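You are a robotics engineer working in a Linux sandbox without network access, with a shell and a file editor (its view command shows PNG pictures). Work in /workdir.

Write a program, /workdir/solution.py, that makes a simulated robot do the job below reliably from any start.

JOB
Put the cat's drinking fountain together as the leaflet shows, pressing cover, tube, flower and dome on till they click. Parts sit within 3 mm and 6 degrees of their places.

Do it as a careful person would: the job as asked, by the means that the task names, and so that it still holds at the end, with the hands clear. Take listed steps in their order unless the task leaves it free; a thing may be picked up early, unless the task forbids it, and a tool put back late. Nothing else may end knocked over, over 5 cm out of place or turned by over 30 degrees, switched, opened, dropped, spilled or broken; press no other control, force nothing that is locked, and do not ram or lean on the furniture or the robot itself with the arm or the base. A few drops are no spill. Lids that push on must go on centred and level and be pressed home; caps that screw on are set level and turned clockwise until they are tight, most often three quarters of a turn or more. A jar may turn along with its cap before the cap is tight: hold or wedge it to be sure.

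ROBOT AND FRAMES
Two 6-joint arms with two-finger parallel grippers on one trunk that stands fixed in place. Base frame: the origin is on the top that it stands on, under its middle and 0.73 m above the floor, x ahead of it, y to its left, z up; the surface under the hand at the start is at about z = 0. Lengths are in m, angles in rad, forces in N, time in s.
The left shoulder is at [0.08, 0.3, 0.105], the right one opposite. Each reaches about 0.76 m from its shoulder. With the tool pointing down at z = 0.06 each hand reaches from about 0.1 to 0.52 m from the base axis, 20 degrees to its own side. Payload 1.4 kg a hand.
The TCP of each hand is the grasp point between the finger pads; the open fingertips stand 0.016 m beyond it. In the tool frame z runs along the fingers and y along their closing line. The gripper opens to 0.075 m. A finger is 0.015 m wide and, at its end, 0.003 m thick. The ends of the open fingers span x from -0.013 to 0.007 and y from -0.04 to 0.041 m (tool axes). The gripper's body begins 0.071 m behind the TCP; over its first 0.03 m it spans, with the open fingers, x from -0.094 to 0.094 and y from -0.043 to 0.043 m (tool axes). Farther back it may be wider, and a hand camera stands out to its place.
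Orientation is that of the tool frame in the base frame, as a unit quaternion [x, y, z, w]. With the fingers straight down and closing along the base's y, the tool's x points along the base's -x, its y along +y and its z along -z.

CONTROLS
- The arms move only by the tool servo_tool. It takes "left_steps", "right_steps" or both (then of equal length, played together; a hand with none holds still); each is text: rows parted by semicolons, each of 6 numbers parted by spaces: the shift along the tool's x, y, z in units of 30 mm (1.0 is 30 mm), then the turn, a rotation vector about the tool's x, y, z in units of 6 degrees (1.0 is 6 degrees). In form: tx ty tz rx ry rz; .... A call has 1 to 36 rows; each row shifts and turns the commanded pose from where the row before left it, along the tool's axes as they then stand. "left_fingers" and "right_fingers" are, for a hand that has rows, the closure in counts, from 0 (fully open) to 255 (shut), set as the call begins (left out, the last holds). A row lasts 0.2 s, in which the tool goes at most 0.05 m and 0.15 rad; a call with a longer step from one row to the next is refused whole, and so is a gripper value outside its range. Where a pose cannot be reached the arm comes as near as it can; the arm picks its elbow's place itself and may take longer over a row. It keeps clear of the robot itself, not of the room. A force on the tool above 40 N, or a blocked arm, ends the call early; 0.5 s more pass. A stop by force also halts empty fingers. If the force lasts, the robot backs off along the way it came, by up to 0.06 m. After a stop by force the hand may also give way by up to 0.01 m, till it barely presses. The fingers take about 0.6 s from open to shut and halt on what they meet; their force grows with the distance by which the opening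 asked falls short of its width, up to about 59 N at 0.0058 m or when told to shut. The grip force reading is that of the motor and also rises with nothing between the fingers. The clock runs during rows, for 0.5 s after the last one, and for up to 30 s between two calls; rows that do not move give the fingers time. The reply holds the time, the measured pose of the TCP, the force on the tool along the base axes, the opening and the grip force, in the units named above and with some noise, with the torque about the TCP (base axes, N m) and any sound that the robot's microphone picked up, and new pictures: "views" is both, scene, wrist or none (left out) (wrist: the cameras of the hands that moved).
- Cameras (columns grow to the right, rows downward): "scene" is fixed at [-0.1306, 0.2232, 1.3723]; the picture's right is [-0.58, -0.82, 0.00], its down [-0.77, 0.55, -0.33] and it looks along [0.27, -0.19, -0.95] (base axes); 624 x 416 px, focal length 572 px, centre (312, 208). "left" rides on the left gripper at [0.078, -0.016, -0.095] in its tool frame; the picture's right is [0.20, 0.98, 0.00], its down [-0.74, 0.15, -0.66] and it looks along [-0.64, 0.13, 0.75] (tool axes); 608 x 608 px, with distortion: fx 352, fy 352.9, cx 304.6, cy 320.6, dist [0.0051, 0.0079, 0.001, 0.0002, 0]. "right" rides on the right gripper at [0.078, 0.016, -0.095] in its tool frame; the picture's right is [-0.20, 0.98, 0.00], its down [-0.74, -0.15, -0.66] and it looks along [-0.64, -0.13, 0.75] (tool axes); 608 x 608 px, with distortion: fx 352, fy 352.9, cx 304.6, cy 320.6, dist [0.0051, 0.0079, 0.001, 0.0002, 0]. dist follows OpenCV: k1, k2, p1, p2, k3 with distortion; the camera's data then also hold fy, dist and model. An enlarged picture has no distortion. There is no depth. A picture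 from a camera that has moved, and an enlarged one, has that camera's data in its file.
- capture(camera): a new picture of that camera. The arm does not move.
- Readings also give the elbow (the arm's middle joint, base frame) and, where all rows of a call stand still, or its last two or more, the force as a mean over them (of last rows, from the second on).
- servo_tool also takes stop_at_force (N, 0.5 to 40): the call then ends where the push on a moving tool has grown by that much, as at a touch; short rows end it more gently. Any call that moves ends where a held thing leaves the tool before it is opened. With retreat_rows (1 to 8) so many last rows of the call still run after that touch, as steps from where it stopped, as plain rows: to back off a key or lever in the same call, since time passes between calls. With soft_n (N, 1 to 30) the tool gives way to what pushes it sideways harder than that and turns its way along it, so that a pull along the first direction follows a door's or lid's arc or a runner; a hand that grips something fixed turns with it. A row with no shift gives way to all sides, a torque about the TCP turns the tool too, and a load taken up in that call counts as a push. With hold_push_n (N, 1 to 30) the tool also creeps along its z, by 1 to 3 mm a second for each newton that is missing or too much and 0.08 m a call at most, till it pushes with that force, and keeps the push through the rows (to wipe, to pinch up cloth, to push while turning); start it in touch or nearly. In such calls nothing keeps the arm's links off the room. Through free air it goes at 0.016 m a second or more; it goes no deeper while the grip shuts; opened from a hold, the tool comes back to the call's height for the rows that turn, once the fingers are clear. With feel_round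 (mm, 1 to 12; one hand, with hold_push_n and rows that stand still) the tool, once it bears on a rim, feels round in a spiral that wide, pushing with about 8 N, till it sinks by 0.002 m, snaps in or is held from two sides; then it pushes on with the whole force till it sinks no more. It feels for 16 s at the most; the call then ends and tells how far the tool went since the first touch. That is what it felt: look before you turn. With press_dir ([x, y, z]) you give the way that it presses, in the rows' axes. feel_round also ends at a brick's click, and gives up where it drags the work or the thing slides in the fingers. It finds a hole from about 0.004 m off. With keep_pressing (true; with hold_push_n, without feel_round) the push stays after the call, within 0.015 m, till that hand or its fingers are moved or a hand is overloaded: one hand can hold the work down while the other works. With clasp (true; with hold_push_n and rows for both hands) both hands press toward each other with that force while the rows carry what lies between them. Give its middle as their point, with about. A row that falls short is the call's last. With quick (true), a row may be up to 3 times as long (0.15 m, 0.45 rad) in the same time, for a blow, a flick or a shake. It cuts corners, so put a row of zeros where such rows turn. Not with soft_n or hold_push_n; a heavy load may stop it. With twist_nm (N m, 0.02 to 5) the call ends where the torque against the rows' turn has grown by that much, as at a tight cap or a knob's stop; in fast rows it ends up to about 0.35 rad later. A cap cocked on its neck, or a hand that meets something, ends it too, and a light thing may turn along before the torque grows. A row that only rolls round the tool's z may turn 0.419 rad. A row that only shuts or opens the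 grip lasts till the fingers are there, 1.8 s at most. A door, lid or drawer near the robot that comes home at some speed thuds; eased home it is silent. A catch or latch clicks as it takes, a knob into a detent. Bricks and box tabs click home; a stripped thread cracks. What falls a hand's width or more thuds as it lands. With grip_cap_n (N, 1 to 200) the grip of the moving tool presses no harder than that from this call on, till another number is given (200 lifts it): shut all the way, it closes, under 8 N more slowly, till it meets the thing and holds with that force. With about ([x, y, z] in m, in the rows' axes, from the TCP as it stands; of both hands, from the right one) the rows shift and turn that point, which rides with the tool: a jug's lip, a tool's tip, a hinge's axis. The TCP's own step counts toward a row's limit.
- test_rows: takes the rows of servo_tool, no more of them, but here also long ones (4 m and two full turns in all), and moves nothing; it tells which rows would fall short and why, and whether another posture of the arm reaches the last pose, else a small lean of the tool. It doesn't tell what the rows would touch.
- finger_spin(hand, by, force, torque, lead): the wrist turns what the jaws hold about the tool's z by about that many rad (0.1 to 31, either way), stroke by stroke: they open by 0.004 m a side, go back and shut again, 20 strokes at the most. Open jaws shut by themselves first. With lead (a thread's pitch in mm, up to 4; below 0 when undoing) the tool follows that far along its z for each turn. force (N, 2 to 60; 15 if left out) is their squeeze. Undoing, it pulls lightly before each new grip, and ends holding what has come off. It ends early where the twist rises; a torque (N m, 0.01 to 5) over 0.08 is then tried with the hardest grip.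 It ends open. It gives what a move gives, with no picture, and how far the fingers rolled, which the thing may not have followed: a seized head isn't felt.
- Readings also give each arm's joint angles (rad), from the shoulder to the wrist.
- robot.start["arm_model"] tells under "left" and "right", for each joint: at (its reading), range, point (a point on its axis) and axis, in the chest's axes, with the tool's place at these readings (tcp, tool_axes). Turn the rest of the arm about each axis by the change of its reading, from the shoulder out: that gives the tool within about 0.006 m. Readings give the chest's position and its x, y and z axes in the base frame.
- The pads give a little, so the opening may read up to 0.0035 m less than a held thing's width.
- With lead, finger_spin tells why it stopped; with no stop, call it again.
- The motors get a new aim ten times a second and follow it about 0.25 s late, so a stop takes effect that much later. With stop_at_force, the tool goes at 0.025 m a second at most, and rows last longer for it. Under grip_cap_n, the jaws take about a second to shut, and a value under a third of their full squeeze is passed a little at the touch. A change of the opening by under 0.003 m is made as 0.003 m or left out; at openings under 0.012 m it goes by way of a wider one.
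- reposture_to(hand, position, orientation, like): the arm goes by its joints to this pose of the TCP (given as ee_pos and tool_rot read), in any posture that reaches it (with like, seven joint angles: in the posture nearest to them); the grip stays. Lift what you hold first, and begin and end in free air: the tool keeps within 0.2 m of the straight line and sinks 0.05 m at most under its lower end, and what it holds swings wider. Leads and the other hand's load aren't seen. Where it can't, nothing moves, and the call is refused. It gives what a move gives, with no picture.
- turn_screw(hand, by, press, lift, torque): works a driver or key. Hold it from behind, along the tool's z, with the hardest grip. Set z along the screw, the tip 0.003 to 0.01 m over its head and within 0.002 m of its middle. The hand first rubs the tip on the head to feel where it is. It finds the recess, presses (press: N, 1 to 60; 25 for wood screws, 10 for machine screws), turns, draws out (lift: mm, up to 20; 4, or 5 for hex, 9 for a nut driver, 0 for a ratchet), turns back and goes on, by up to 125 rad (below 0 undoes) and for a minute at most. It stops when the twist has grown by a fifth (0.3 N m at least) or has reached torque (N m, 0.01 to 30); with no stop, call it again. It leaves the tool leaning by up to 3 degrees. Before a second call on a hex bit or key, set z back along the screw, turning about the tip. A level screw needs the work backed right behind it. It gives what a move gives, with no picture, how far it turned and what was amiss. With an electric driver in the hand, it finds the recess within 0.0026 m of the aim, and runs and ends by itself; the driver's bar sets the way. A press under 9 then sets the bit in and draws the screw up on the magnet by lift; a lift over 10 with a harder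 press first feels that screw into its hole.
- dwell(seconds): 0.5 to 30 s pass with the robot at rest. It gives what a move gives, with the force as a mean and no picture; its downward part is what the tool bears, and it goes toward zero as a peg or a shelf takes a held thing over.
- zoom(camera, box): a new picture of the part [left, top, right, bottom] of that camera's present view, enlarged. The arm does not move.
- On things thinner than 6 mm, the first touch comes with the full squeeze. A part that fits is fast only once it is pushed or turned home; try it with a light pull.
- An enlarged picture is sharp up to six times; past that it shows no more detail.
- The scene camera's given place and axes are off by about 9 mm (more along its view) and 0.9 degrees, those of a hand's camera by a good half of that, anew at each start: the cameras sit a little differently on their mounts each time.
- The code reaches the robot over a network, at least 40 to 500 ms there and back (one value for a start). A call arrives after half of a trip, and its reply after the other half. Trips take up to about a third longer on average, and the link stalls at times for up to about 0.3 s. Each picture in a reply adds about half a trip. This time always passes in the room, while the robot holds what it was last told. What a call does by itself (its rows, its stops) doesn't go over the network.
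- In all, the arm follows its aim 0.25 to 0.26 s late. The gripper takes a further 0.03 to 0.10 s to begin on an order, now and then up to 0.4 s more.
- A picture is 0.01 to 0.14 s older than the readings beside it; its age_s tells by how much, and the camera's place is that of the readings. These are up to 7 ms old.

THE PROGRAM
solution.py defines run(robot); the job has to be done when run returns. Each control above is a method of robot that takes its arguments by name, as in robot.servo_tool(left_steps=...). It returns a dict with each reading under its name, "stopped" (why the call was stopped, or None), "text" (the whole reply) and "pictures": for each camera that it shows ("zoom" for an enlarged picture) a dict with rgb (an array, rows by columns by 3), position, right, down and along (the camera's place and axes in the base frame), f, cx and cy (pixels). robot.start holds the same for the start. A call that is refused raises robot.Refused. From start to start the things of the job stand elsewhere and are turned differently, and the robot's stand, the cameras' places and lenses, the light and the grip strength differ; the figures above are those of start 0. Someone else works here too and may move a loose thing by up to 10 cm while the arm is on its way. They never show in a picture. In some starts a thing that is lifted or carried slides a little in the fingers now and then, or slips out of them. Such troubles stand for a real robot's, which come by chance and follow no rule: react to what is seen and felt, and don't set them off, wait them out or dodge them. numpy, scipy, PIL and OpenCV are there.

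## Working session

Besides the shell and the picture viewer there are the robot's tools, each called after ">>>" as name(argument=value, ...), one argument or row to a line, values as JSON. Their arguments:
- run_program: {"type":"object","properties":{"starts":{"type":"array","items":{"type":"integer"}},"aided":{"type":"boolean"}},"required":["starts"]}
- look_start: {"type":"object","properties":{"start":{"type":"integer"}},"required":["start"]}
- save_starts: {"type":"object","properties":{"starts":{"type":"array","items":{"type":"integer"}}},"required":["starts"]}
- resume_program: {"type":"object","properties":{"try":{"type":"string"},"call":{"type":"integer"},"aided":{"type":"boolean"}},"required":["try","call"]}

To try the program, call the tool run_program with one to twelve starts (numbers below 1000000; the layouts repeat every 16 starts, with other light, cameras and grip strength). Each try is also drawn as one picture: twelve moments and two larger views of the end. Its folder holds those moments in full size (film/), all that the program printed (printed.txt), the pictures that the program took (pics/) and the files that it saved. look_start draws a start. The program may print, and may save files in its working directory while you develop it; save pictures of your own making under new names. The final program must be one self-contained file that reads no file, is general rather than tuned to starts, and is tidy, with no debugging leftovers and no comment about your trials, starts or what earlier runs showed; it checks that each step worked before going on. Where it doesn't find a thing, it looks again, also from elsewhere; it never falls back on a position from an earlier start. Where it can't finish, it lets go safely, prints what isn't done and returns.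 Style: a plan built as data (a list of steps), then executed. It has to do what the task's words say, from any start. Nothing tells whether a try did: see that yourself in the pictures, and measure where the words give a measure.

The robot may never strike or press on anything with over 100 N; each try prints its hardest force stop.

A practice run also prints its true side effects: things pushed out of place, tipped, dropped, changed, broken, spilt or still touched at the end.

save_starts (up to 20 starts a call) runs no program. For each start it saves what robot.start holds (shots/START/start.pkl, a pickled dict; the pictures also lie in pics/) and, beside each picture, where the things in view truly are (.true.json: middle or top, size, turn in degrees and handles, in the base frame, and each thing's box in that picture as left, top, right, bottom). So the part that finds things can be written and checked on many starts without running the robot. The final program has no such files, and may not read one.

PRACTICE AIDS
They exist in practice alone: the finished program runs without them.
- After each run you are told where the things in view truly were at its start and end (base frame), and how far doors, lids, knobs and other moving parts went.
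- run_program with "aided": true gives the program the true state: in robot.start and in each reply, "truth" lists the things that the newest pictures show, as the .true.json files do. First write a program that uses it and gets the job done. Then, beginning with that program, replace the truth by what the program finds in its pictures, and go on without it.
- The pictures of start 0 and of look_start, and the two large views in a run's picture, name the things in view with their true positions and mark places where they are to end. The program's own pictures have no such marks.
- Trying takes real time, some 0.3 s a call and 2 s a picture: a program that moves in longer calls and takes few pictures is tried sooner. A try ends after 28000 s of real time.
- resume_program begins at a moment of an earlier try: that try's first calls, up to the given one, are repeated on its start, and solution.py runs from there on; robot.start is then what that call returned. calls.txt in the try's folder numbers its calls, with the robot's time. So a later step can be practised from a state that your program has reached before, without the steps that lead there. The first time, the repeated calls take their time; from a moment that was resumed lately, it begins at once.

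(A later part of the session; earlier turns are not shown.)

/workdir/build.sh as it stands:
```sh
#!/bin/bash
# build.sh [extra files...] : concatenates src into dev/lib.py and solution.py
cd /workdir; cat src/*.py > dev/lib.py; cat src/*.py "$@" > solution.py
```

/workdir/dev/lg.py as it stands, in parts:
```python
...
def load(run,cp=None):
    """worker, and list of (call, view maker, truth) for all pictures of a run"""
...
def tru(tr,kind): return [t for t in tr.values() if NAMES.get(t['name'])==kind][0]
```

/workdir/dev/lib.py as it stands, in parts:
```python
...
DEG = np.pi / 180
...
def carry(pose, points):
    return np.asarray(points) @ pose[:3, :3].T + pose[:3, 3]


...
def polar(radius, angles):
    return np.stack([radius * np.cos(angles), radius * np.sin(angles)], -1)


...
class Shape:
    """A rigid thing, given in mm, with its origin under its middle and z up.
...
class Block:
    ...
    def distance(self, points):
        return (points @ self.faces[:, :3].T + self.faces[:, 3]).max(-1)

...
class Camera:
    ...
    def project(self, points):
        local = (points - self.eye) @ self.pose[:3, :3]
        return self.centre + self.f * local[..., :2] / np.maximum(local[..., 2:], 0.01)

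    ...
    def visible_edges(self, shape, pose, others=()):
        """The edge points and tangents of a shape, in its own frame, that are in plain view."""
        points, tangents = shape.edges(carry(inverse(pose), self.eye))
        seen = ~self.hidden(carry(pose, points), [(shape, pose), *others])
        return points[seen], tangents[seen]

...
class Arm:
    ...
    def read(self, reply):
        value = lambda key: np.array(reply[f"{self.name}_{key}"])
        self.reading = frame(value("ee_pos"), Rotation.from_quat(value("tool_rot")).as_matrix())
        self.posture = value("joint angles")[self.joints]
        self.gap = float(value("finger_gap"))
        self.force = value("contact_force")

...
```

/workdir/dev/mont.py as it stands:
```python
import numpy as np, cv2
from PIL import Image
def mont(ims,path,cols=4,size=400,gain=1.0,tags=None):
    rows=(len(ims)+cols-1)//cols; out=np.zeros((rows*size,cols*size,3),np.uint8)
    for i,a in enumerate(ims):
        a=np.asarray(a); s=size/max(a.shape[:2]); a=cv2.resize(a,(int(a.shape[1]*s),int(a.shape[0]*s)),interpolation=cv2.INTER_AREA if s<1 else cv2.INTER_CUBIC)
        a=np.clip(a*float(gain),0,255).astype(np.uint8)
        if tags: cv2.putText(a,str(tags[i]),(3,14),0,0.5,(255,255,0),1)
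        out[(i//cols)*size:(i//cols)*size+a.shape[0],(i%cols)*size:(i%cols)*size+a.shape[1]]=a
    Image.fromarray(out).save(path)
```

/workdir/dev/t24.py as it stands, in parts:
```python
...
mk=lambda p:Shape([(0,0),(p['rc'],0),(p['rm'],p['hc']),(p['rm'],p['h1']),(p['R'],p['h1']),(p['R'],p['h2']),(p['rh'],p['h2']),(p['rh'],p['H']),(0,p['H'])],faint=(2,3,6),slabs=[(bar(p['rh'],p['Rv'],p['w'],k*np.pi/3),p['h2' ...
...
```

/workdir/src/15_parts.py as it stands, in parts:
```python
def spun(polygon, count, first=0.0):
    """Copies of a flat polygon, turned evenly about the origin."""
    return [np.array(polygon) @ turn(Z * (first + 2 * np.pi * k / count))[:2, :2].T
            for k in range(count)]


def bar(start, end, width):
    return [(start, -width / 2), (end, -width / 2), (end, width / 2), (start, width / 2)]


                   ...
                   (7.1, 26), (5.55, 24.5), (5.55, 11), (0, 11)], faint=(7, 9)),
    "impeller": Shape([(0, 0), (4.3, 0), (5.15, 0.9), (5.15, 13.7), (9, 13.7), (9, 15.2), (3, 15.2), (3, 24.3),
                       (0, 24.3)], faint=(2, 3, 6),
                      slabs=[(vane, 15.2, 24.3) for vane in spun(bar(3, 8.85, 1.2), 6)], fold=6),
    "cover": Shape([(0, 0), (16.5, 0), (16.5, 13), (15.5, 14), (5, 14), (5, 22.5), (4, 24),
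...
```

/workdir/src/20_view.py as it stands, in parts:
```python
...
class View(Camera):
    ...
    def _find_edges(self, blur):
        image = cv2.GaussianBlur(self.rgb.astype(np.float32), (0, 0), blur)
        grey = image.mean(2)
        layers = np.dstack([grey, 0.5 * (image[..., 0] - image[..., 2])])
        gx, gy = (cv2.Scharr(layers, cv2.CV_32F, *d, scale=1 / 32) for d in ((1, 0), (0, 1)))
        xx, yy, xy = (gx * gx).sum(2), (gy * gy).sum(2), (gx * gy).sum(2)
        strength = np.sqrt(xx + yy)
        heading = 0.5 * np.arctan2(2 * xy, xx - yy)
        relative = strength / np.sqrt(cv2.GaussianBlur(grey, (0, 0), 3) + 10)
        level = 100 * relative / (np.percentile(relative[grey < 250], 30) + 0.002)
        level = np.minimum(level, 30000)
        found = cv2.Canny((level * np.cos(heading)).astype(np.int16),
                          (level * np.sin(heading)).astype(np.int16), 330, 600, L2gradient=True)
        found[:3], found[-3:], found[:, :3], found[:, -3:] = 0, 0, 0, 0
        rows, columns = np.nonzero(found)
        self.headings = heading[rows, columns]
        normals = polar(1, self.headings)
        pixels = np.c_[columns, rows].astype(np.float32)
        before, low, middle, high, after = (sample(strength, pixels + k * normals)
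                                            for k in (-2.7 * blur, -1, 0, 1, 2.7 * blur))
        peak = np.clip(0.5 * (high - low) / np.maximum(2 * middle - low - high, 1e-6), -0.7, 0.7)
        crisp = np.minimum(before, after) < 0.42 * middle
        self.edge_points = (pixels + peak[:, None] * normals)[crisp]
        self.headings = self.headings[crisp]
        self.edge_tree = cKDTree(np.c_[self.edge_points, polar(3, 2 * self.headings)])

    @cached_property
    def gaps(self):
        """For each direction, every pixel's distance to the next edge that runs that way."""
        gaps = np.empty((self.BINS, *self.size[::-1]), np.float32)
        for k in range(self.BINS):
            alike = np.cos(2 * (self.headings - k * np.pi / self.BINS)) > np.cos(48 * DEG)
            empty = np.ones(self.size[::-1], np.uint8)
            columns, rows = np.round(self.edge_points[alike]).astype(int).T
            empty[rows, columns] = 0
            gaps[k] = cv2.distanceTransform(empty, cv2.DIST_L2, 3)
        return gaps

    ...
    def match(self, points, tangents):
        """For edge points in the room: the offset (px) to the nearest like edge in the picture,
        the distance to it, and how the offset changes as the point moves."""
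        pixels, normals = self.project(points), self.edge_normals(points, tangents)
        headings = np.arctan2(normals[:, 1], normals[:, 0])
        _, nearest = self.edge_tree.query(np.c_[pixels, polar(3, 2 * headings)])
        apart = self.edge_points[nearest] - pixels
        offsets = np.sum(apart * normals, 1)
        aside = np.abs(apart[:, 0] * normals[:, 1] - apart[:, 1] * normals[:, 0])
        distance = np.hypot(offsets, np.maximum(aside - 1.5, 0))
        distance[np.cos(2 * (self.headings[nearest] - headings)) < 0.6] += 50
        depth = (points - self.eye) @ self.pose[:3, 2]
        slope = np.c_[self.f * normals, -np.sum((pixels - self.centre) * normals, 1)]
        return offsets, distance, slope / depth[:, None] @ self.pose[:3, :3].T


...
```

View /workdir/start0/pics/000_scene.png

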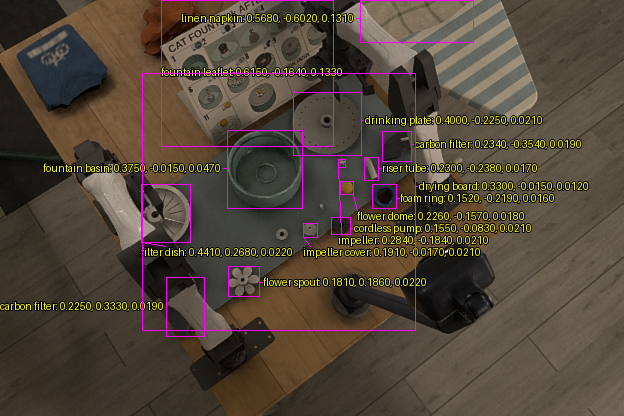

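```bash
cd /workdir && head -c 3500 all.txt; ls runs; python -c "
import json;d=json.load(open('shots/0/pics/'+[f for f in __import__('os').listdir('shots/0/pics') if 'scene' in f and 'true' in f][0]))
for t in (d if isinstance(d,list) else d.values()): print(t)
" | cut -c1-330 | head -20; cat dev/geo.py | head -30
```

```text
--- 0 {'position': [-0.1306, 0.2232, 1.3723], 'right': [-0.5792, -0.8152, 0.0], 'down': [-0.7705, 0.5474, -0.3266], 'along': [0.2662, -0.1892, -0.9452], 'f': 571.5, 'cx': 312.0, 'cy': 208.0, 'age_s': 0.023}
   cordless pump [0.155, -0.083, 0.021] [0.042, 0.042, 0.029] 130.0 22 [-0.004, 0.045]
   impeller [0.284, -0.184, 0.021] [0.018, 0.018, 0.024] -172.0 0 [0.009, 0.034]
   foam ring [0.152, -0.219, 0.016] [0.058, 0.058, 0.019] 16.0 13 [-0.001, 0.033]
   filter dish [0.441, 0.268, 0.022] [0.167, 0.167, 0.025] 129.0 0 [0.009, 0.034]
   carbon filter [0.225, 0.333, 0.019] [0.067, 0.141, 0.02] 41.0 0 [0.009, 0.029]
   carbon filter [0.234, -0.354, 0.019] [0.067, 0.141, 0.02] -23.0 0 [0.009, 0.029]
   drinking plate [0.4, -0.225, 0.021] [0.18, 0.18, 0.024] -90.0 0 [0.009, 0.033]
   impeller cover [0.191, -0.017, 0.021] [0.033, 0.033, 0.024] -180.0 0 [0.009, 0.033]
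   riser tube [0.23, -0.238, 0.017] [0.016, 0.016, 0.058] 67.0 90 [0.009, 0.025]
   flower spout [0.181, 0.186, 0.022] [0.074, 0.068, 0.026] 64.0 0 [0.009, 0.035]
   flower dome [0.226, -0.157, 0.018] [0.032, 0.032, 0.018] 7.0 0 [0.009, 0.027]
   fountain leaflet [0.615, -0.164, 0.133] [0.42, 0.193, 0.265] -91.0 0 [0.0, 0.265]
   fountain basin [0.375, -0.015, 0.047] [0.18, 0.18, 0.076] -90.0 0 [0.009, 0.085]
   drying board [0.33, -0.015, 0.012] [0.74, 0.33, 0.023] -90.0 0 [0.0, 0.023]
   linen napkin
--- 1 {'position': [-0.1186, -0.8592, 0.3438], 'right': [0.9098, -0.4149, 0.0], 'down': [-0.1041, -0.2282, -0.968], 'along': [0.4017, 0.8808, -0.2509], 'f': 512.8, 'cx': 312.0, 'cy': 208.0, 'age_s': 0.12}
   cordless pump [0.263, 0.215, 0.024] [0.042, 0.042, 0.029] 132.0 0 [0.009, 0.038]
   impeller [0.241, -0.109, 0.021] [0.018, 0.018, 0.024] 37.0 0 [0.009, 0.034]
   foam ring [0.106, -0.119, 0.01] [0.058, 0.058, 0.019] 18.0 0 [0.0, 0.019]
   filter dish [0.449, 0.222, 0.022] [0.167, 0.167, 0.025] -22.0 0 [0.009, 0.034]
   carbon filter [0.243, 0.307, 0.019] [0.067, 0.141, 0.02] 90.0 0 [0.009, 0.029]
   carbon filter [0.243, -0.337, 0.019] [0.067, 0.141, 0.02] -90.0 0 [0.009, 0.029]
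   drinking plate [0.4, -0.225, 0.021] [0.18, 0.18, 0.024] -90.0 0 [0.009, 0.033]
   impeller cover [0.154, -0.246, 0.018] [0.033, 0.033, 0.024] 13.0 23 [-0.001, 0.036]
   riser tube [0.129, 0.225, 0.008] [0.016, 0.016, 0.058] -100.0 90 [0.0, 0.016]
   flower spout [0.094, 0.08, 0.013] [0.074, 0.068, 0.026] 105.0 0 [0.0, 0.026]
   flower dome [0.275, -0.22, 0.018] [0.032, 0.032, 0.018] 74.0 0 [0.009, 0.027]
   fountain leaflet [0.632, -0.186, 0.133] [0.42, 0.193, 0.265] -91.0 0 [0.0, 0.265]
   fountain basin [0.375, -0.015, 0.047] [0.18, 0.18, 0.076] -90.0 0 [0.009, 0.085]
   drying board [0.33, -0.015, 0.012] [0.74, 0.33, 0.023] -90.0 0 [0.0, 0.023]
   linen napkin
   badge stand leaflet [0.175, -0.309, -0.207] [0.42, 0.193, 0.265] -180.0 0 [-0.34, -0.075]
--- 2 {'position': [-0.3615, 0.63, 0.5415], 'right': [-0.7449, -0.6672, 0.0], 'down': [-0.3028, 0.338, -0.8911], 'along': [0.5945, -0.6638, -0.4538], 'f': 521.0, 'cx': 312.0, 'cy': 208.0, 'age_s': 0.044}
   cordless pump [0.034, 0.127, 0.015] [0.042, 0.042, 0.029] 12.0 0 [0.0, 0.029]
   impeller [0.255, 0.052, 0.021] [0.018, 0.018, 0.024] -116.0 0 [0.009, 0.034]
   foam ring [0.222, -0.15, 0.019] [0.058, 0.058, 0.019] -90.0 0 [0.009, 0.028]
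   filter dish [0.456, 0.25, 0.022] [0.167, 0.167, 0.025] -49.0 0 [0.009, 0.034]
   carbon filter [0.205, 0.331, 0.019] [0.067, 0.141, 0.02] 77.0 0 [0.009, 0.029]
   carbon filter [0.202, -0.358, 0.019] [0.067, 0002_start5
003_start11
004_start5
005_start5
006_start5
007_start1
008_start1
008_start11
008_start3
008_start7
008_start8
009_start1
010_start0
011_start10
011_start11
011_start12
011_start2
011_start7
012_start1
013_start1
014_start1
0.0
[{'name': 'cordless pump', 'centre': [0.155, -0.083, 0.021], 'size': [0.042, 0.042, 0.029], 'yaw': 130.0, 'tilt': 22, 'foot_top_z': [-0.004, 0.045], 'box': [331, 217, 350, 234]}, {'name': 'impeller', 'centre': [0.284, -0.184, 0.021], 'size': [0.018, 0.018, 0.024], 'yaw': -172.0, 'tilt': 0, 'foot_top_z': [0.009, 0.034], 'box': [3
from lib import *
from mont import *
import pickle,time
def bar(x0,x1,w,a=0):
    p=np.array([[x0,-w/2],[x1,-w/2],[x1,w/2],[x0,w/2]]); c,s=np.cos(a),np.sin(a); return p@np.array([[c,s],[-s,c]])
P={}
P['cordless pump']=(dict(R=21,h=24.5,rc=12.7,ri=10.2,H=29,hf=24.5,r1=7,r2=5.5,h2=23),lambda p:Shape([(0,0),(p['R'],0),(p['R'],p['h']),(p['rc'],p['h']),(p['rc'],p['H']),(p['ri'],p['H']),(p['ri'],p['hf']),(p['r1'],p['hf']),(p['r2'],p['h2']),(p['r2'],10),(0,10)],faint=(9,)),['R'])
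P['impeller']=(dict(rm=5,h1=14,h2=15.2,R=9,H=24.5,rh=3,w=1.2,Rv=9),lambda p:Shape([(0,0),(p['rm'],0),(p['rm'],p['h1']),(p['R'],p['h1']),(p['R'],p['h2']),(p['rh'],p['h2']),(p['rh'],p['H']),(0,p['H'])],faint=(5,),slabs=[(bar(p['rh'],p['Rv'],p['w'],k*np.pi/3),p['h2'],p['H']) for k in range(6)],fold=6),['R'])
P['foam ring']=(dict(R=29,r=21.5,H=19),lambda p:Shape([(p['r'],0),(p['R'],0),(p['R'],p['H']),(p['r'],p['H'])]),['R'])
P['impeller cover']=(dict(R=16.5,h1=14,r2=15.5,h2=15,rn=4.8,h3=22.5,rt=4,H=24,rd=3),lambda p:Shape([(0,0),(p['R'],0),(p['R'],p['h1']),(p['r2'],p['h2']),(p['rn'],p['h2']),(p['rn'],p['h3']),(p['rt'],p['H']),(p['rd'],p['H']),(0,p['H'])],faint=(5,)),['R'])
P['riser tube']=(dict(R=8,r=5,H=58),lambda p:Shape([(p['r'],0),(p['R'],0),(p['R'],p['H']),(p['r'],p['H'])]),['R'])
P['flower dome']=(dict(R=16,h1=10,r2=13,h2=14.5,r3=7,h3=17.3,H=18),lambda p:Shape([(0,0),(p['R'],0),(p['R'],p['h1']),(p['r2'],p['h2']),(p['r3'],p['h3']),(0,p['H'])],faint=(3,4)),['R'])
P['filter dish']=(dict(R=83.5,h1=9,h2=12,ri=72,hf=2.5,rh=16.5,H=25,r=8.5,ro=74,w=3,hd=11),lambda p:Shape([(p['r'],0),(p['ro'],0),(p['ro'],p['h1']),(p['R'],p['h1']),(p['R'],p['h2']),(p['ri'],p['h2']),(p['ri'],p['hf']),(p['rh'],p['hf']),(p['rh'],p['H']),(p['r'],p['H'])],slabs=[(bar(p['rh'],p['ri'],p['w'],a),p['hf'],p['hd']) for a in (np.pi/2,-np.pi/2)],fold=2),['R'])
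P['drinking plate']=(dict(R=90,h1=7,h2=10,rh=14,H=24,r=8.5,hh=10),lambda p:Shape([(p['r'],p['h1']),(p['R'],p['h1']),(p['R'],p['h2']),(p['rh'],p['hh']),(p['rh'],p['H']),(p['r'],p['H'])]),['R'])
P['fountain basin']=(dict(R=90,H=76,ri=86,hl=62,rl=78,hf=4,ro=26,hr=8,rr=22.5,rb=88,rc=74,hc=7),lambda p:Shape([(0,0),(p['rb'],0),(p['R'],2),(p['R'],p['H']),(p['ri'],p['H']),(p['ri'],p['hl']),(p['rl'],p['hl']),(p['rl'],p['hc']),(p['rc'],p['hf']),(p['ro'],p['hf']),(p['ro'],p['hr']),(p['rr'],p['hr']),(p['rr'],p['hf']),(0,p['hf'])],faint=(2,)),['R'])
P['holder']=(dict(R=13,H=10,r1=6.3,r=5.3,h=9),lambda p:Shape([(p['r'],0),(p['R'],0),(p['R'],p['H']),(p['r1'],p['H']),(p['r'],p['h'])]),['R'])
P['peg']=(dict(R=4.3,h=12.5,r=3.5,H=14),lambda p:Shape([(0,0),(p['R'],0),(p['R'],p['h']),(p['r'],p['H']),(0,p['H'])],faint=(2,)),['H'])
P['flower spout']=(dict(R=13,H=26,r=5,hp=14,r0=8),lambda p:Shape([(p['r'],0),(p['R'],0),(p['R'],p['H']),(p['r'],p['H'])]),['R'])
def campose(p): return frame(p['position'],Rotation.from_matrix(np.c_[p['right'],p['down'],p['along']]).as_matrix())
def draw(v,items,gain=1.5,scale=1):
    a=np.clip(v.rgb*gain,0,255).astype(np.uint8)
    if scale!=1: a=cv2.resize(a,None,fx=scale,fy=scale,interpolation=cv2.INTER_CUBIC)
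    for k,(sh,T) in enumerate(items):
        pts,tan=v.visible_edges(sh,T,[it for j,it in enumerate(items) if j!=k])
        if not len(pts): continue
        o,d,_,_=edge_terms(v,pts,tan,T)
        for u,dd in zip(v.project(carry(T,pts)),d):
            cv2.circle(a,tuple((((u+0.5)*scale-0.5)*16).astype(int)),20,(0,255,0) if dd<1.2 else (255,0,0),-1,cv2.LINE_AA,4)
    return a
def truthpose(t):
```

```bash
cd /workdir && cat dev/t24.py; cat dev/mont.py; sed -n 30,49p dev/geo.py; cat runs/014_start1/printed.txt | cut -c1-200 | head -40
```

```text
from lg import *
from cal import *
w,L=load('014_*','013_start1/cp_pump.pkl'); ks=[180,183,248,251]; V=[L[k][0]() for k in ks]; t=tru(L[251][1],'impeller'); print(t)
sh=SHAPES['impeller']; obs=[]; ims=[]
for v in V:
    best=None; t0=time.time()
    for h in range(0,360,30):
      for sp in (0,20,40):
        R=turn(h*DEG*Z)@turn(75*DEG*Y)@turn(sp*DEG*Z); P=frame(t['centre']-R[:,2]*.012,R)
        f=locate([v],sh,P,doubt_of(.002,8*DEG,8*DEG,R,Z*.012),keep=2)
        if best is None or f.support>best[0].support: best=f,h,sp
    print(best[0].support,best[1:],time.time()-t0); obs.append([[v],best[0].pose,[]])
w3,L3=load('013_*','012_start1/cp_held.pkl'); v=L3[153][0](); t=tru(L3[153][1],'impeller')
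f=max((locate([v],sh,frame(t['centre']-Z*.012,turn(sp*DEG*Z)),doubt_of(.002,2*DEG,8*DEG)) for sp in range(0,60,15)),key=lambda f:f.support); print(f.support); obs.append([[v],f.pose,[]])
mk=lambda p:Shape([(0,0),(p['rc'],0),(p['rm'],p['hc']),(p['rm'],p['h1']),(p['R'],p['h1']),(p['R'],p['h2']),(p['rh'],p['h2']),(p['rh'],p['H']),(0,p['H'])],faint=(2,3,6),slabs=[(bar(p['rh'],p['Rv'],p['w'],k*np.pi/3),p['h2'],p['Hv']) for k in range(6)],fold=6)
par=calib(dict(rc=4.3,hc=.9,rm=5.15,h1=13.7,h2=15.2,R=9,H=24.3,Hv=24.3,rh=3,w=1.2,Rv=8.85),mk,['R'],obs,widths=(4,3,3,2,2,1.5,1.5))
for o in obs:
    v=o[0][0]; c=v.project(carry(o[1],Z*.012)).astype(int); ims.append(draw(v,[(mk(par),o[1])],1.1)[max(c[1]-150,0):c[1]+150,max(c[0]-150,0):c[0]+150])
mont(ims,'../pics/a.png',cols=5,size=320)
import numpy as np, cv2
from PIL import Image
def mont(ims,path,cols=4,size=400,gain=1.0,tags=None):
    rows=(len(ims)+cols-1)//cols; out=np.zeros((rows*size,cols*size,3),np.uint8)
    for i,a in enumerate(ims):
        a=np.asarray(a); s=size/max(a.shape[:2]); a=cv2.resize(a,(int(a.shape[1]*s),int(a.shape[0]*s)),interpolation=cv2.INTER_AREA if s<1 else cv2.INTER_CUBIC)
        a=np.clip(a*float(gain),0,255).astype(np.uint8)
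        if tags: cv2.putText(a,str(tags[i]),(3,14),0,0.5,(255,255,0),1)
        out[(i//cols)*size:(i//cols)*size+a.shape[0],(i%cols)*size:(i%cols)*size+a.shape[1]]=a
    Image.fromarray(out).save(path)
def truthpose(t):
    R=turn(Z*t['yaw']*DEG)
    if t['tilt']==90: R=R@turn(Y*np.pi/2)
    if t['tilt']==180: R=R@turn(X*np.pi)
    return frame(np.array(t['centre'])-R[:,2]*t['size'][2]/2,R)
MOUNT={h:frame([0.078,sg*0.016,-0.095],Rotation.from_matrix([[-sg*0.203,-0.739,-0.643],[0.979,-sg*0.153,-sg*0.133],[0,-0.657,0.754]]).as_matrix()) for h,sg in (('left',-1),('right',1))}
MOUNTS=pickle.load(open('/workdir/dev/mounts.pkl','rb'))
FB=[[(8,-.7,17),(-6,-.7,17),(8,4,15),(-6,4,15),(8,-.7,-14),(8,9,-14),(-33,-.7,-14),(-33,7,-14)],
    [(8,-.7,-14),(8,9,-14),(-33,-.7,-14),(-33,7,-14),(8,-.7,-72),(8,34,-72),(-92,-.7,-64),(-92,14,-64),(-92,14,-72)]]
def blockers(gap,tool):
    out=[(Block([(x,y,z) for x in (-100,8) for y in (-90,90) for z in (-69,-90)]),tool)]
    for sg in (-1,1):
        for c in FB: out.append((Block((np.array(c)+[0,gap/2/MM,0])*[1,sg,1]),tool))
    return out
def mkview(l,s):
    h=l['cam']; v=View(l['pic']); v.pose=campose(l['pic']); v.tool=inverse(MOUNT[h])@MOUNTS[s,h]@frame([0,0,-.001])
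    v.blockers=blockers(l['r'][h+'_finger_gap'],v.pose@v.tool); v.gap=l['r'][h+'_finger_gap']; return v
def repose(v,T):
    v.pose=T; v.blockers=blockers(v.gap,v.pose@v.tool)
NAMES={'fountain basin':'basin','cordless pump':'pump','impeller':'impeller','impeller cover':'cover','foam ring':'foam ring','riser tube':'tube','filter dish':'dish','carbon filter':'filter','drinking plate':'plate','flower spout':'flower','flower dome':'dome'}
#156 t220 doubtful impeller sup 0.33 n579 err[-32.9  74.4  10.2] tilt 0.4/75 pic
#156 t220 inspect impeller sup 0.35 n568 err[-30.5  73.8   8.6] tilt 0.3/75 pic 1
#165 t243 suspect impeller sup 0.78 n66 err[ 85.  315.9   2.1] tilt 81.7/75 pic
#171 t261 doubtful impeller sup 0.00 n463 err[ 85.  315.9   2.1] tilt 81.7/75 pic
#171 t261 inspect impeller sup 0.14 n485 err[ 86.8 336.2   6.6] tilt 81.9/75 pic 2
#171 t261 suspect impeller sup 0.46 n30 err[201.5  51.2   1.4] tilt 4.3/75 pic
#177 t281 doubtful impeller sup 0.03 n584 err[206.7  49.6   7.2] tilt 7.4/75 pic
#177 t281 inspect impeller sup 0.12 n399 err[224.1  57.3  -3.4] tilt 89.9/75 pic 3
#177 t281 suspect impeller sup 0.51 n508 err[-3.9  9.2  2.7] tilt 99.6/75 pic
#183 t305 doubtful impeller sup 0.28 n561 err[-5.2 11.7  1.9] tilt 94.2/75 pic
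#183 t305 inspect impeller sup 0.32 n582 err[-0.8 -2.9  0.7] tilt 84.8/75 pic 4
#245 t415 suspect impeller sup 0.45 n430 err[-0.3 13.2  6.7] tilt 4.4/75 pic
#251 t438 doubtful impeller sup 0.15 n611 err[-0.3  4.1 -3.7] tilt 13.4/75 pic
#251 t438 inspect impeller sup 0.38 n517 err[-0.  -0.1 -0.2] tilt 77.7/75 pic 5
#251 t438 suspect impeller sup 0.41 n24 err[212.5 106.8   1.3] tilt 17.9/75 pic
#257 t457 doubtful impeller sup 0.04 n518 err[214.2 107.6   1.8] tilt 15.0/75 pic
#257 t457 inspect impeller sup 0.16 n371 err[229.6 119.4   0.7] tilt 85.1/75 pic 6
#257 t457 suspect impeller sup 0.35 n469 err[185.2 109.4   5.8] tilt 12.9/75 pic
#263 t470 doubtful impeller sup 0.16 n298 err[180.3 114.2   1.4] tilt 15.7/75 pic
#263 t470 inspect impeller sup 0.32 n306 err[189.1 116.1   3.4] tilt 78.8/75 pic 7
Traceback (most recent call last):
  File "solution.py", line 1889, in run
    a=w.fetch(step); checkpoint(w,step.part+' held')
  File "solution.py", line 1723, in fetch
    self.seek(part)
    ~~~~~~~~~^^^^^^
  File "solution.py", line 1485, in seek
    raise Mishap(f"the {thing.kind} is nowhere to be seen")
<run_path>.Mishap: the impeller is nowhere to be seen
```

```bash
cd /workdir/dev && python - <<'E'
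from lg import *
w,L=load('014_*','013_start1/cp_pump.pkl'); ks=[180,183,248,251]; V=[L[k][0]() for k in ks]; t=tru(L[251][1],'impeller'); print(t)
w3,L3=load('013_*','012_start1/cp_held.pkl'); V.append(L3[153][0]()); ts=[t]*4+[tru(L3[153][1],'impeller')]
ims=[];ims2=[]
for v,t in zip(V,ts):
    c=v.project(np.array(t['centre'])).astype(int); sl=np.s_[max(c[1]-150,0):c[1]+150,max(c[0]-150,0):c[0]+150]
    a=np.clip(v.rgb*1.2,0,255).astype(np.uint8); ims.append(a[sl].copy())
    for p in v.edge_points: a[int(p[1]+.5),int(p[0]+.5)]=(255,0,0)
    ims2.append(a[sl])
mont(ims+ims2,'../pics/a.png',cols=5,size=320)
E
```

```text
{'name': 'impeller', 'centre': [0.267, -0.18, 0.017], 'size': [0.018, 0.018, 0.024], 'yaw': 23.0, 'tilt': 75, 'foot_top_z': [0.004, 0.031]}
```

View /workdir/pics/a.png

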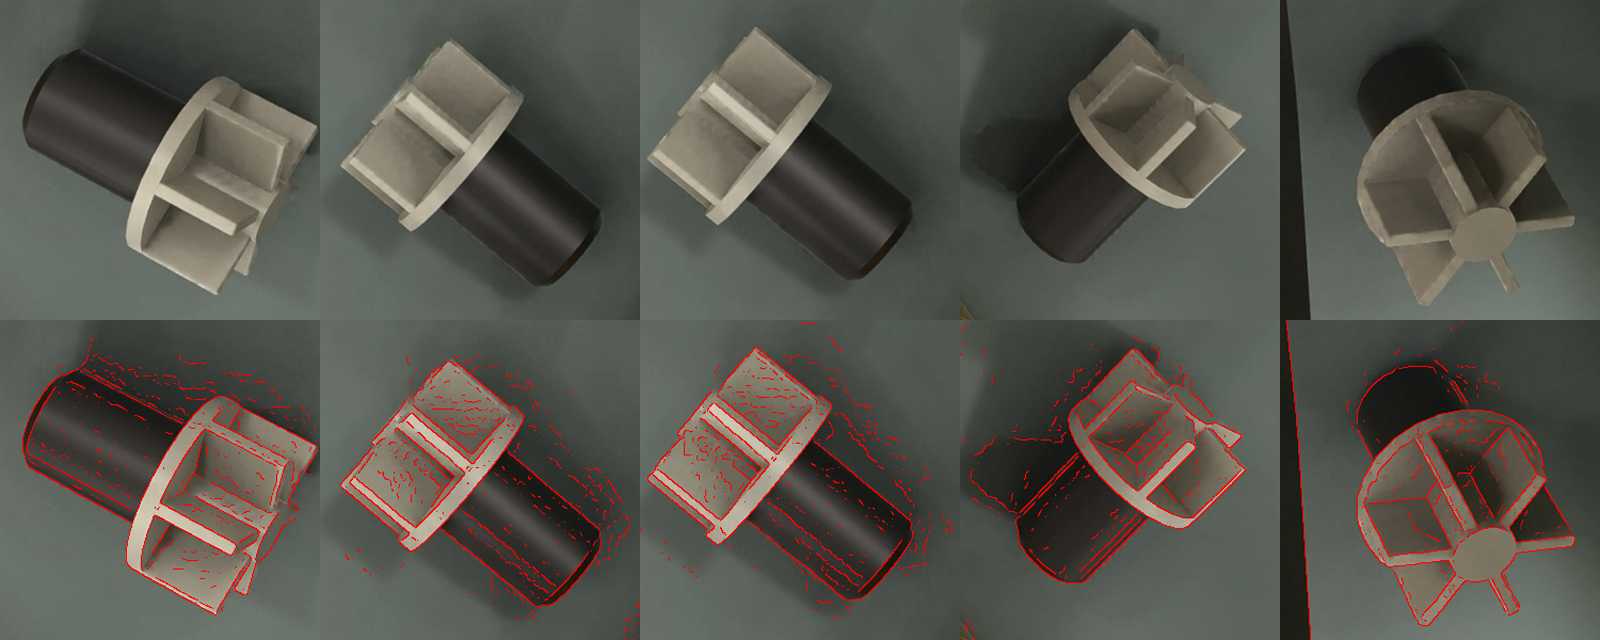

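```bash
cd /workdir && python - <<'E'
import re
s=open('src/20_view.py').read()
s=s.replace("""        self.headings = self.headings[crisp]
""","""        self.headings = self.headings[crisp]
        self.rel = relative[rows, columns][crisp]; self.noise = np.percentile(relative[grey < 250], 30)
""")
open('src/20_view.py','w').write(s)
E
./build.sh; cd dev; python - <<'E'
from lg import *
w,L=load('014_*','013_start1/cp_pump.pkl'); ks=[180,251]; V=[L[k][0]() for k in ks]; t=tru(L[251][1],'impeller')
w3,L3=load('013_*','012_start1/cp_held.pkl'); V.append(L3[153][0]()); print(list(L3)); V.append(L3[list(L3)[4]][0]())
w2,L2=load('012_*'); V+= [L2[list(L2)[k]][0]() for k in (4,17)]
ims=[]
for v in V:
    a=np.clip(v.rgb*.8,0,255).astype(np.uint8); print(v.noise,v.f)
    for p,r in zip(v.edge_points,v.rel): a[int(p[1]+.5),int(p[0]+.5)]=(60,60,255) if r<.08 else (255,0,0) if r<.16 else (255,255,0) if r<.32 else (0,255,0)
    ims.append(a)
mont(ims,'../pics/a.png',cols=3,size=608)
E
```

```text
[130, 131, 137, 138, 143, 144, 150, 153, 156, 163]
0.01913695 1769.8
0.020042665 1771.0
0.022725692 1769.8
0.02971831 1769.8
0.05756536 352.0
0.04828919 352.0
```

View /workdir/pics/a.png

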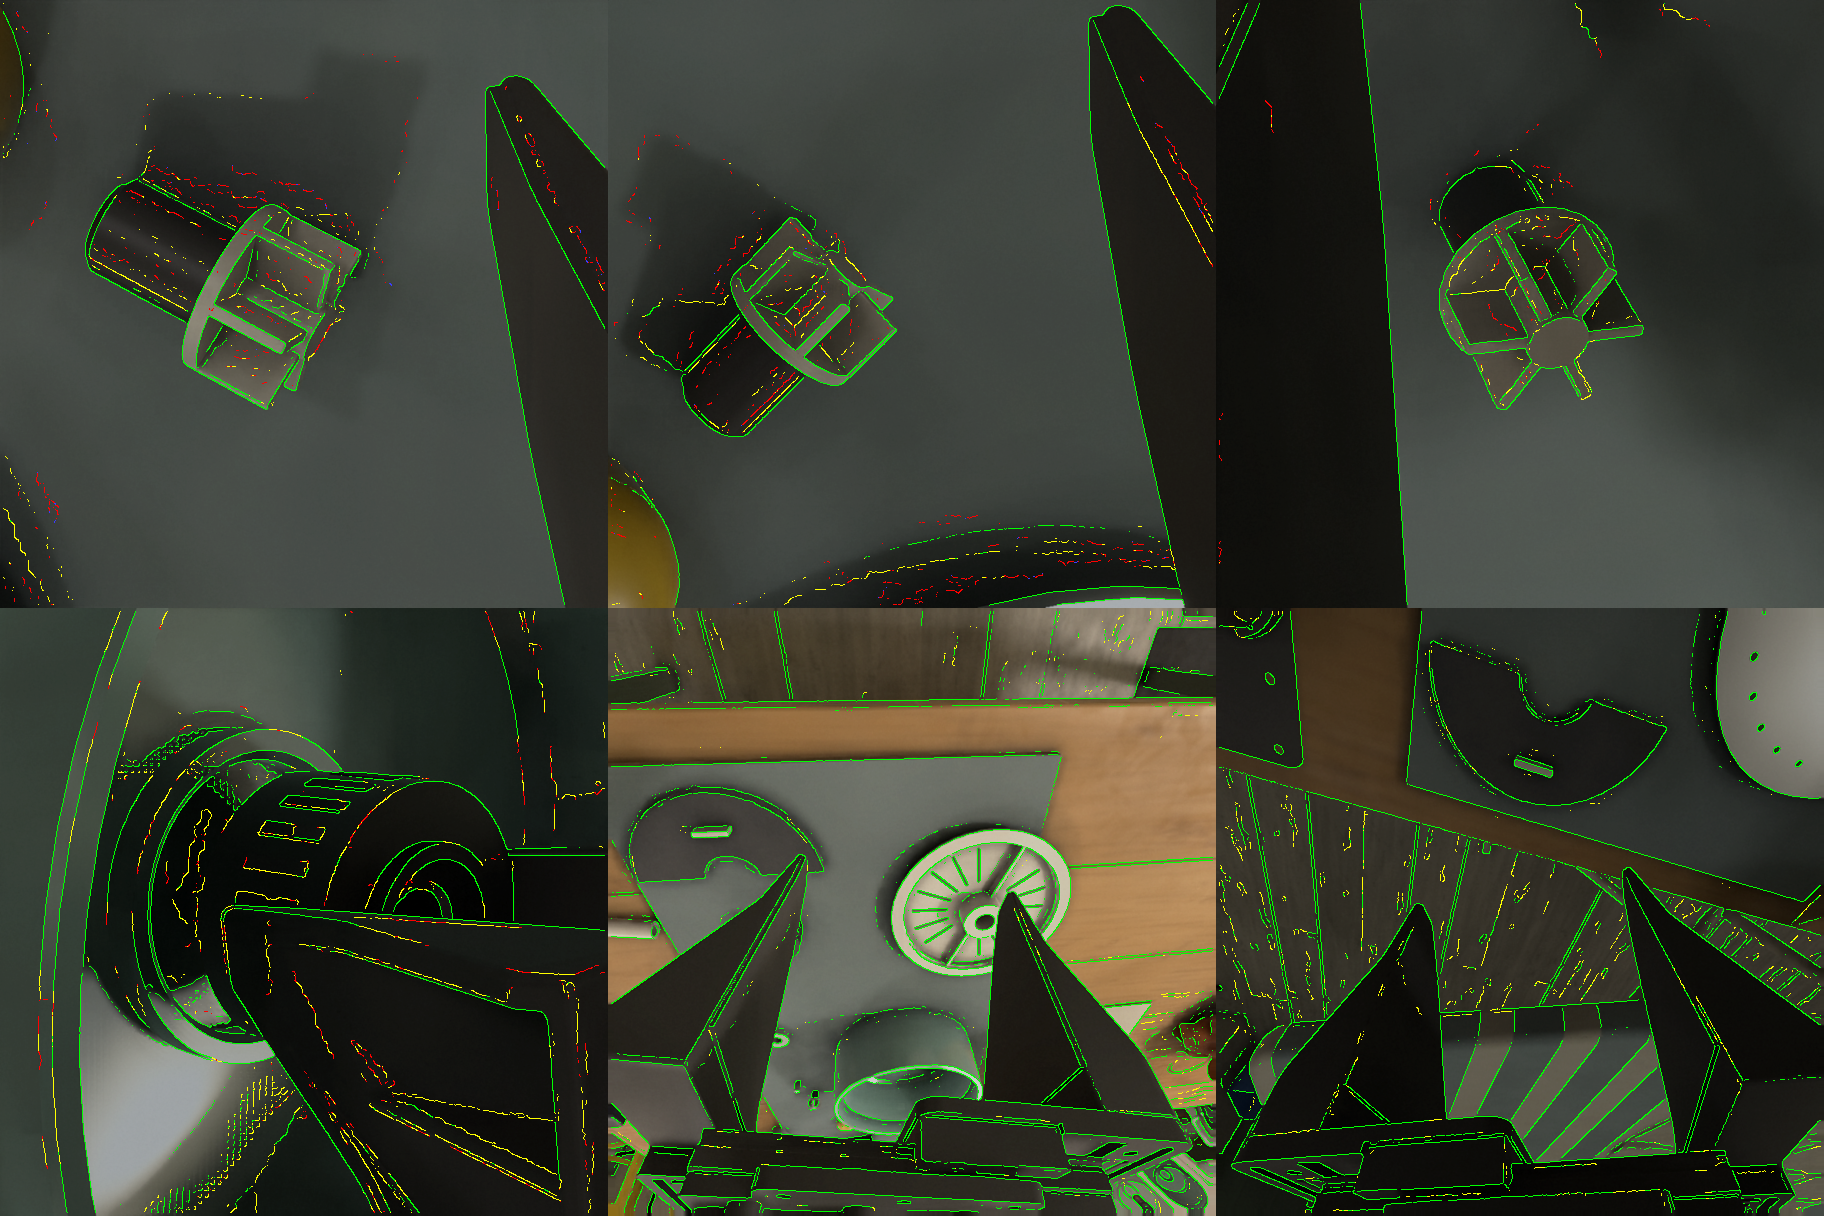

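```bash
cd /workdir && python - <<'E'
s=open('src/20_view.py').read()
s=s.replace("""        self.rel = relative[rows, columns][crisp]; self.noise = np.percentile(relative[grey < 250], 30)
        self.edge_tree = cKDTree(np.c_[self.edge_points, polar(3, 2 * self.headings)])
""","""        self.contrasts = relative[rows, columns][crisp]
        faintness = np.maximum(-np.log2(self.contrasts), 0) * blur
        self.edge_tree = cKDTree(np.c_[self.edge_points, polar(3, 2 * self.headings), faintness])
""")
s=s.replace("""            alike = np.cos(2 * (self.headings - k * np.pi / self.BINS)) > np.cos(48 * DEG)
""","""            alike = np.cos(2 * (self.headings - k * np.pi / self.BINS)) > np.cos(48 * DEG)
            alike &= self.contrasts > 0.25
""")
s=s.replace("""np.c_[pixels, polar(3, 2 * headings)])
        apart""","""np.c_[pixels, polar(3, 2 * headings), 0 * headings])
        apart""")
s=s.replace("""        distance[np.cos(""","""        distance = np.hypot(distance, np.maximum(1.8 - 6 * self.contrasts[nearest], 0))
        distance[np.cos(""")
open('src/20_view.py','w').write(s)
s=open('src/15_parts.py').read()
s=s.replace("""Shape([(0, 0), (4.3, 0), (5.15, 0.9), (5.15, 13.7), (9, 13.7), (9, 15.2), (3, 15.2), (3, 24.3),
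                       (0, 24.3)], faint=(2, 3, 6),
                      slabs=[(vane, 15.2, 24.3) for vane in spun(bar(3, 8.85, 1.2), 6)], fold=6)""","""Shape([(0, 0), (4.1, 0), (5.15, 0.9), (5.15, 13.9), (9, 13.9), (9, 15.4), (3, 15.4),
                       (3, 24.4), (0, 24.4)], faint=(2, 3, 6),
                      slabs=[(vane, 15.4, 24.3) for vane in spun(bar(3, 8.9, 1.25), 6)], fold=6)""")
open('src/15_parts.py','w').write(s)
E
./build.sh; cd dev; python t24.py
```

```text
{'name': 'impeller', 'centre': [0.267, -0.18, 0.017], 'size': [0.018, 0.018, 0.024], 'yaw': 23.0, 'tilt': 75, 'foot_top_z': [0.004, 0.031]}
0.5666294028207065 (90, 0) 3.851085901260376
0.6001006514727881 (90, 40) 3.6192452907562256
0.5468552423131509 (90, 40) 3.652057647705078
0.5285130864312156 (120, 0) 3.9333667755126953
0.562054855523346
   rc=3.99(0.06), hc=0.90(1.00), rm=5.12(0.01), h1=13.77(0.04), h2=15.31(0.04), H=24.11(0.06), Hv=24.12(0.05), rh=2.96(0.01), w=1.27(0.01), Rv=8.87(0.02) [0.49 0.54 0.57 0.48 0.6 ]
```

View /workdir/pics/a.png

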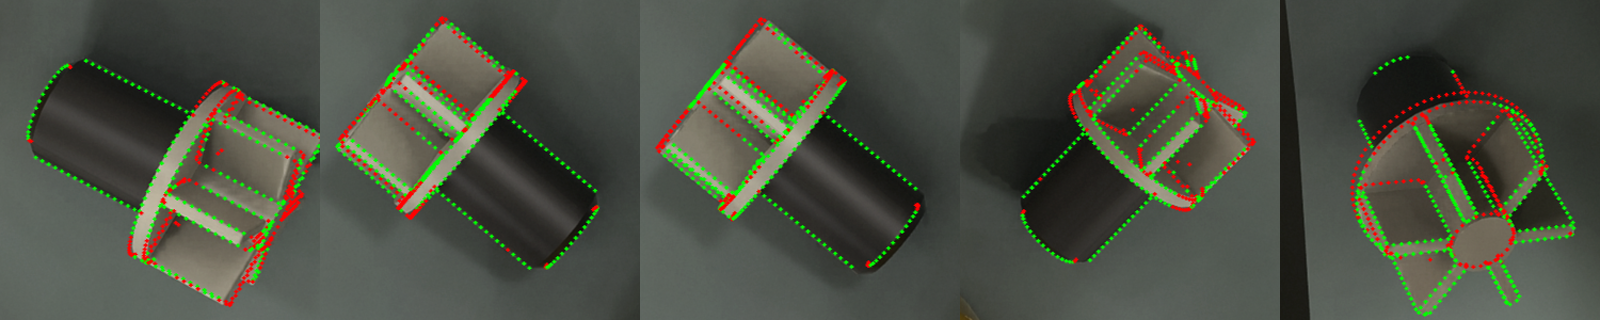

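```bash
cd /workdir/dev && cat >> t24.py <<'E'
ims=[]
for o in (obs[0],obs[4]):
    v=o[0][0]; c=v.project(carry(o[1],Z*.012)).astype(int); sl=np.s_[3*(c[1]-135):3*(c[1]+135),3*(c[0]-135):3*(c[0]+135)]
    a=cv2.resize(np.clip(255*(v.rgb/170.)**.7,0,255).astype(np.uint8),None,fx=3,fy=3,interpolation=cv2.INTER_CUBIC)
    pts,_=v.visible_edges(mk(par),o[1])
    for u in v.project(carry(o[1],pts)): cv2.circle(a,tuple((((u+.5)*3-.5)*16).astype(int)),20,(255,0,0),-1,cv2.LINE_AA,4)
    ims.append(a[sl])
mont(ims,'../pics/a.png',cols=2,size=750)
E
python t24.py | tail -1
```

```text
   rc=3.99(0.06), hc=0.90(1.00), rm=5.12(0.01), h1=13.77(0.04), h2=15.31(0.04), H=24.11(0.06), Hv=24.12(0.05), rh=2.96(0.01), w=1.27(0.01), Rv=8.87(0.02) [0.49 0.54 0.57 0.48 0.6 ]
```

View /workdir/pics/a.png

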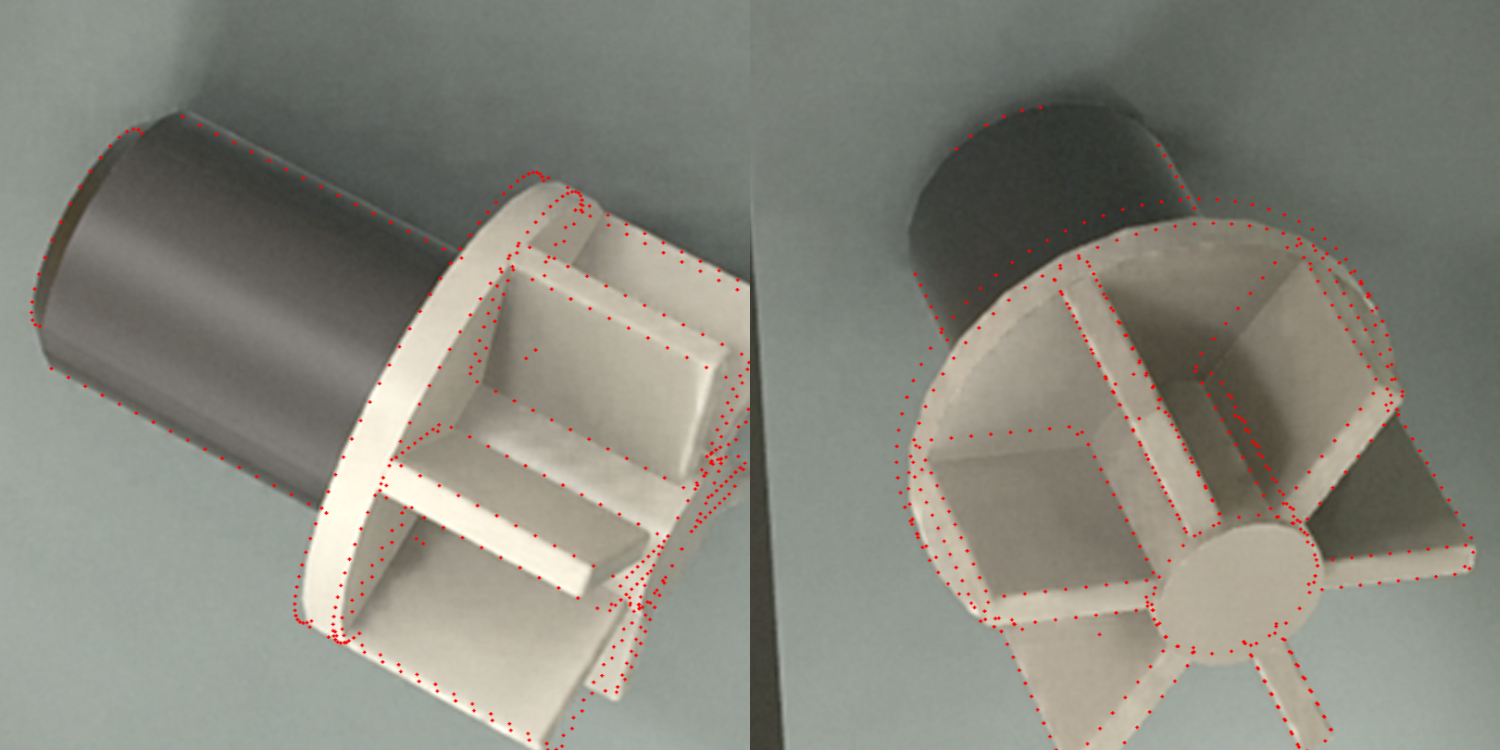

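```bash
cd /workdir && python - <<'E'
s=open('src/15_parts.py').read()
s=s.replace("(5.15, 13.9), (9, 13.9), (9, 15.4), (3, 15.4),","(5.15, 14), (9, 14), (9, 15.5), (3, 15.5),").replace("(3, 24.4), (0, 24.4)","(3, 24.5), (0, 24.5)").replace("(vane, 15.4, 24.3)","(vane, 15.5, 23.5)")
open('src/15_parts.py','w').write(s)
s=open('dev/t24.py').read()
s=s.replace("h1=13.7,h2=15.2,R=9,H=24.3,Hv=24.3","h1=14,h2=15.5,R=9,H=24.5,Hv=23.5")
open('dev/t24.py','w').write(s)
E
./build.sh; cd dev; python t24.py
```

```text
{'name': 'impeller', 'centre': [0.267, -0.18, 0.017], 'size': [0.018, 0.018, 0.024], 'yaw': 23.0, 'tilt': 75, 'foot_top_z': [0.004, 0.031]}
0.6536990468569753 (90, 0) 3.6590991020202637
0.6315698925901936 (120, 40) 3.674700975418091
0.6467209396593792 (90, 0) 3.7400426864624023
0.5959289450284736 (90, 0) 3.991684675216675
0.6506654075391968
   rc=5.06(0.06), hc=0.90(1.00), rm=5.15(0.01), h1=13.56(0.03), h2=15.15(0.03), H=23.67(0.04), Hv=23.13(0.04), rh=2.97(0.01), w=1.26(0.01), Rv=8.96(0.01) [0.68 0.65 0.67 0.63 0.68]
```

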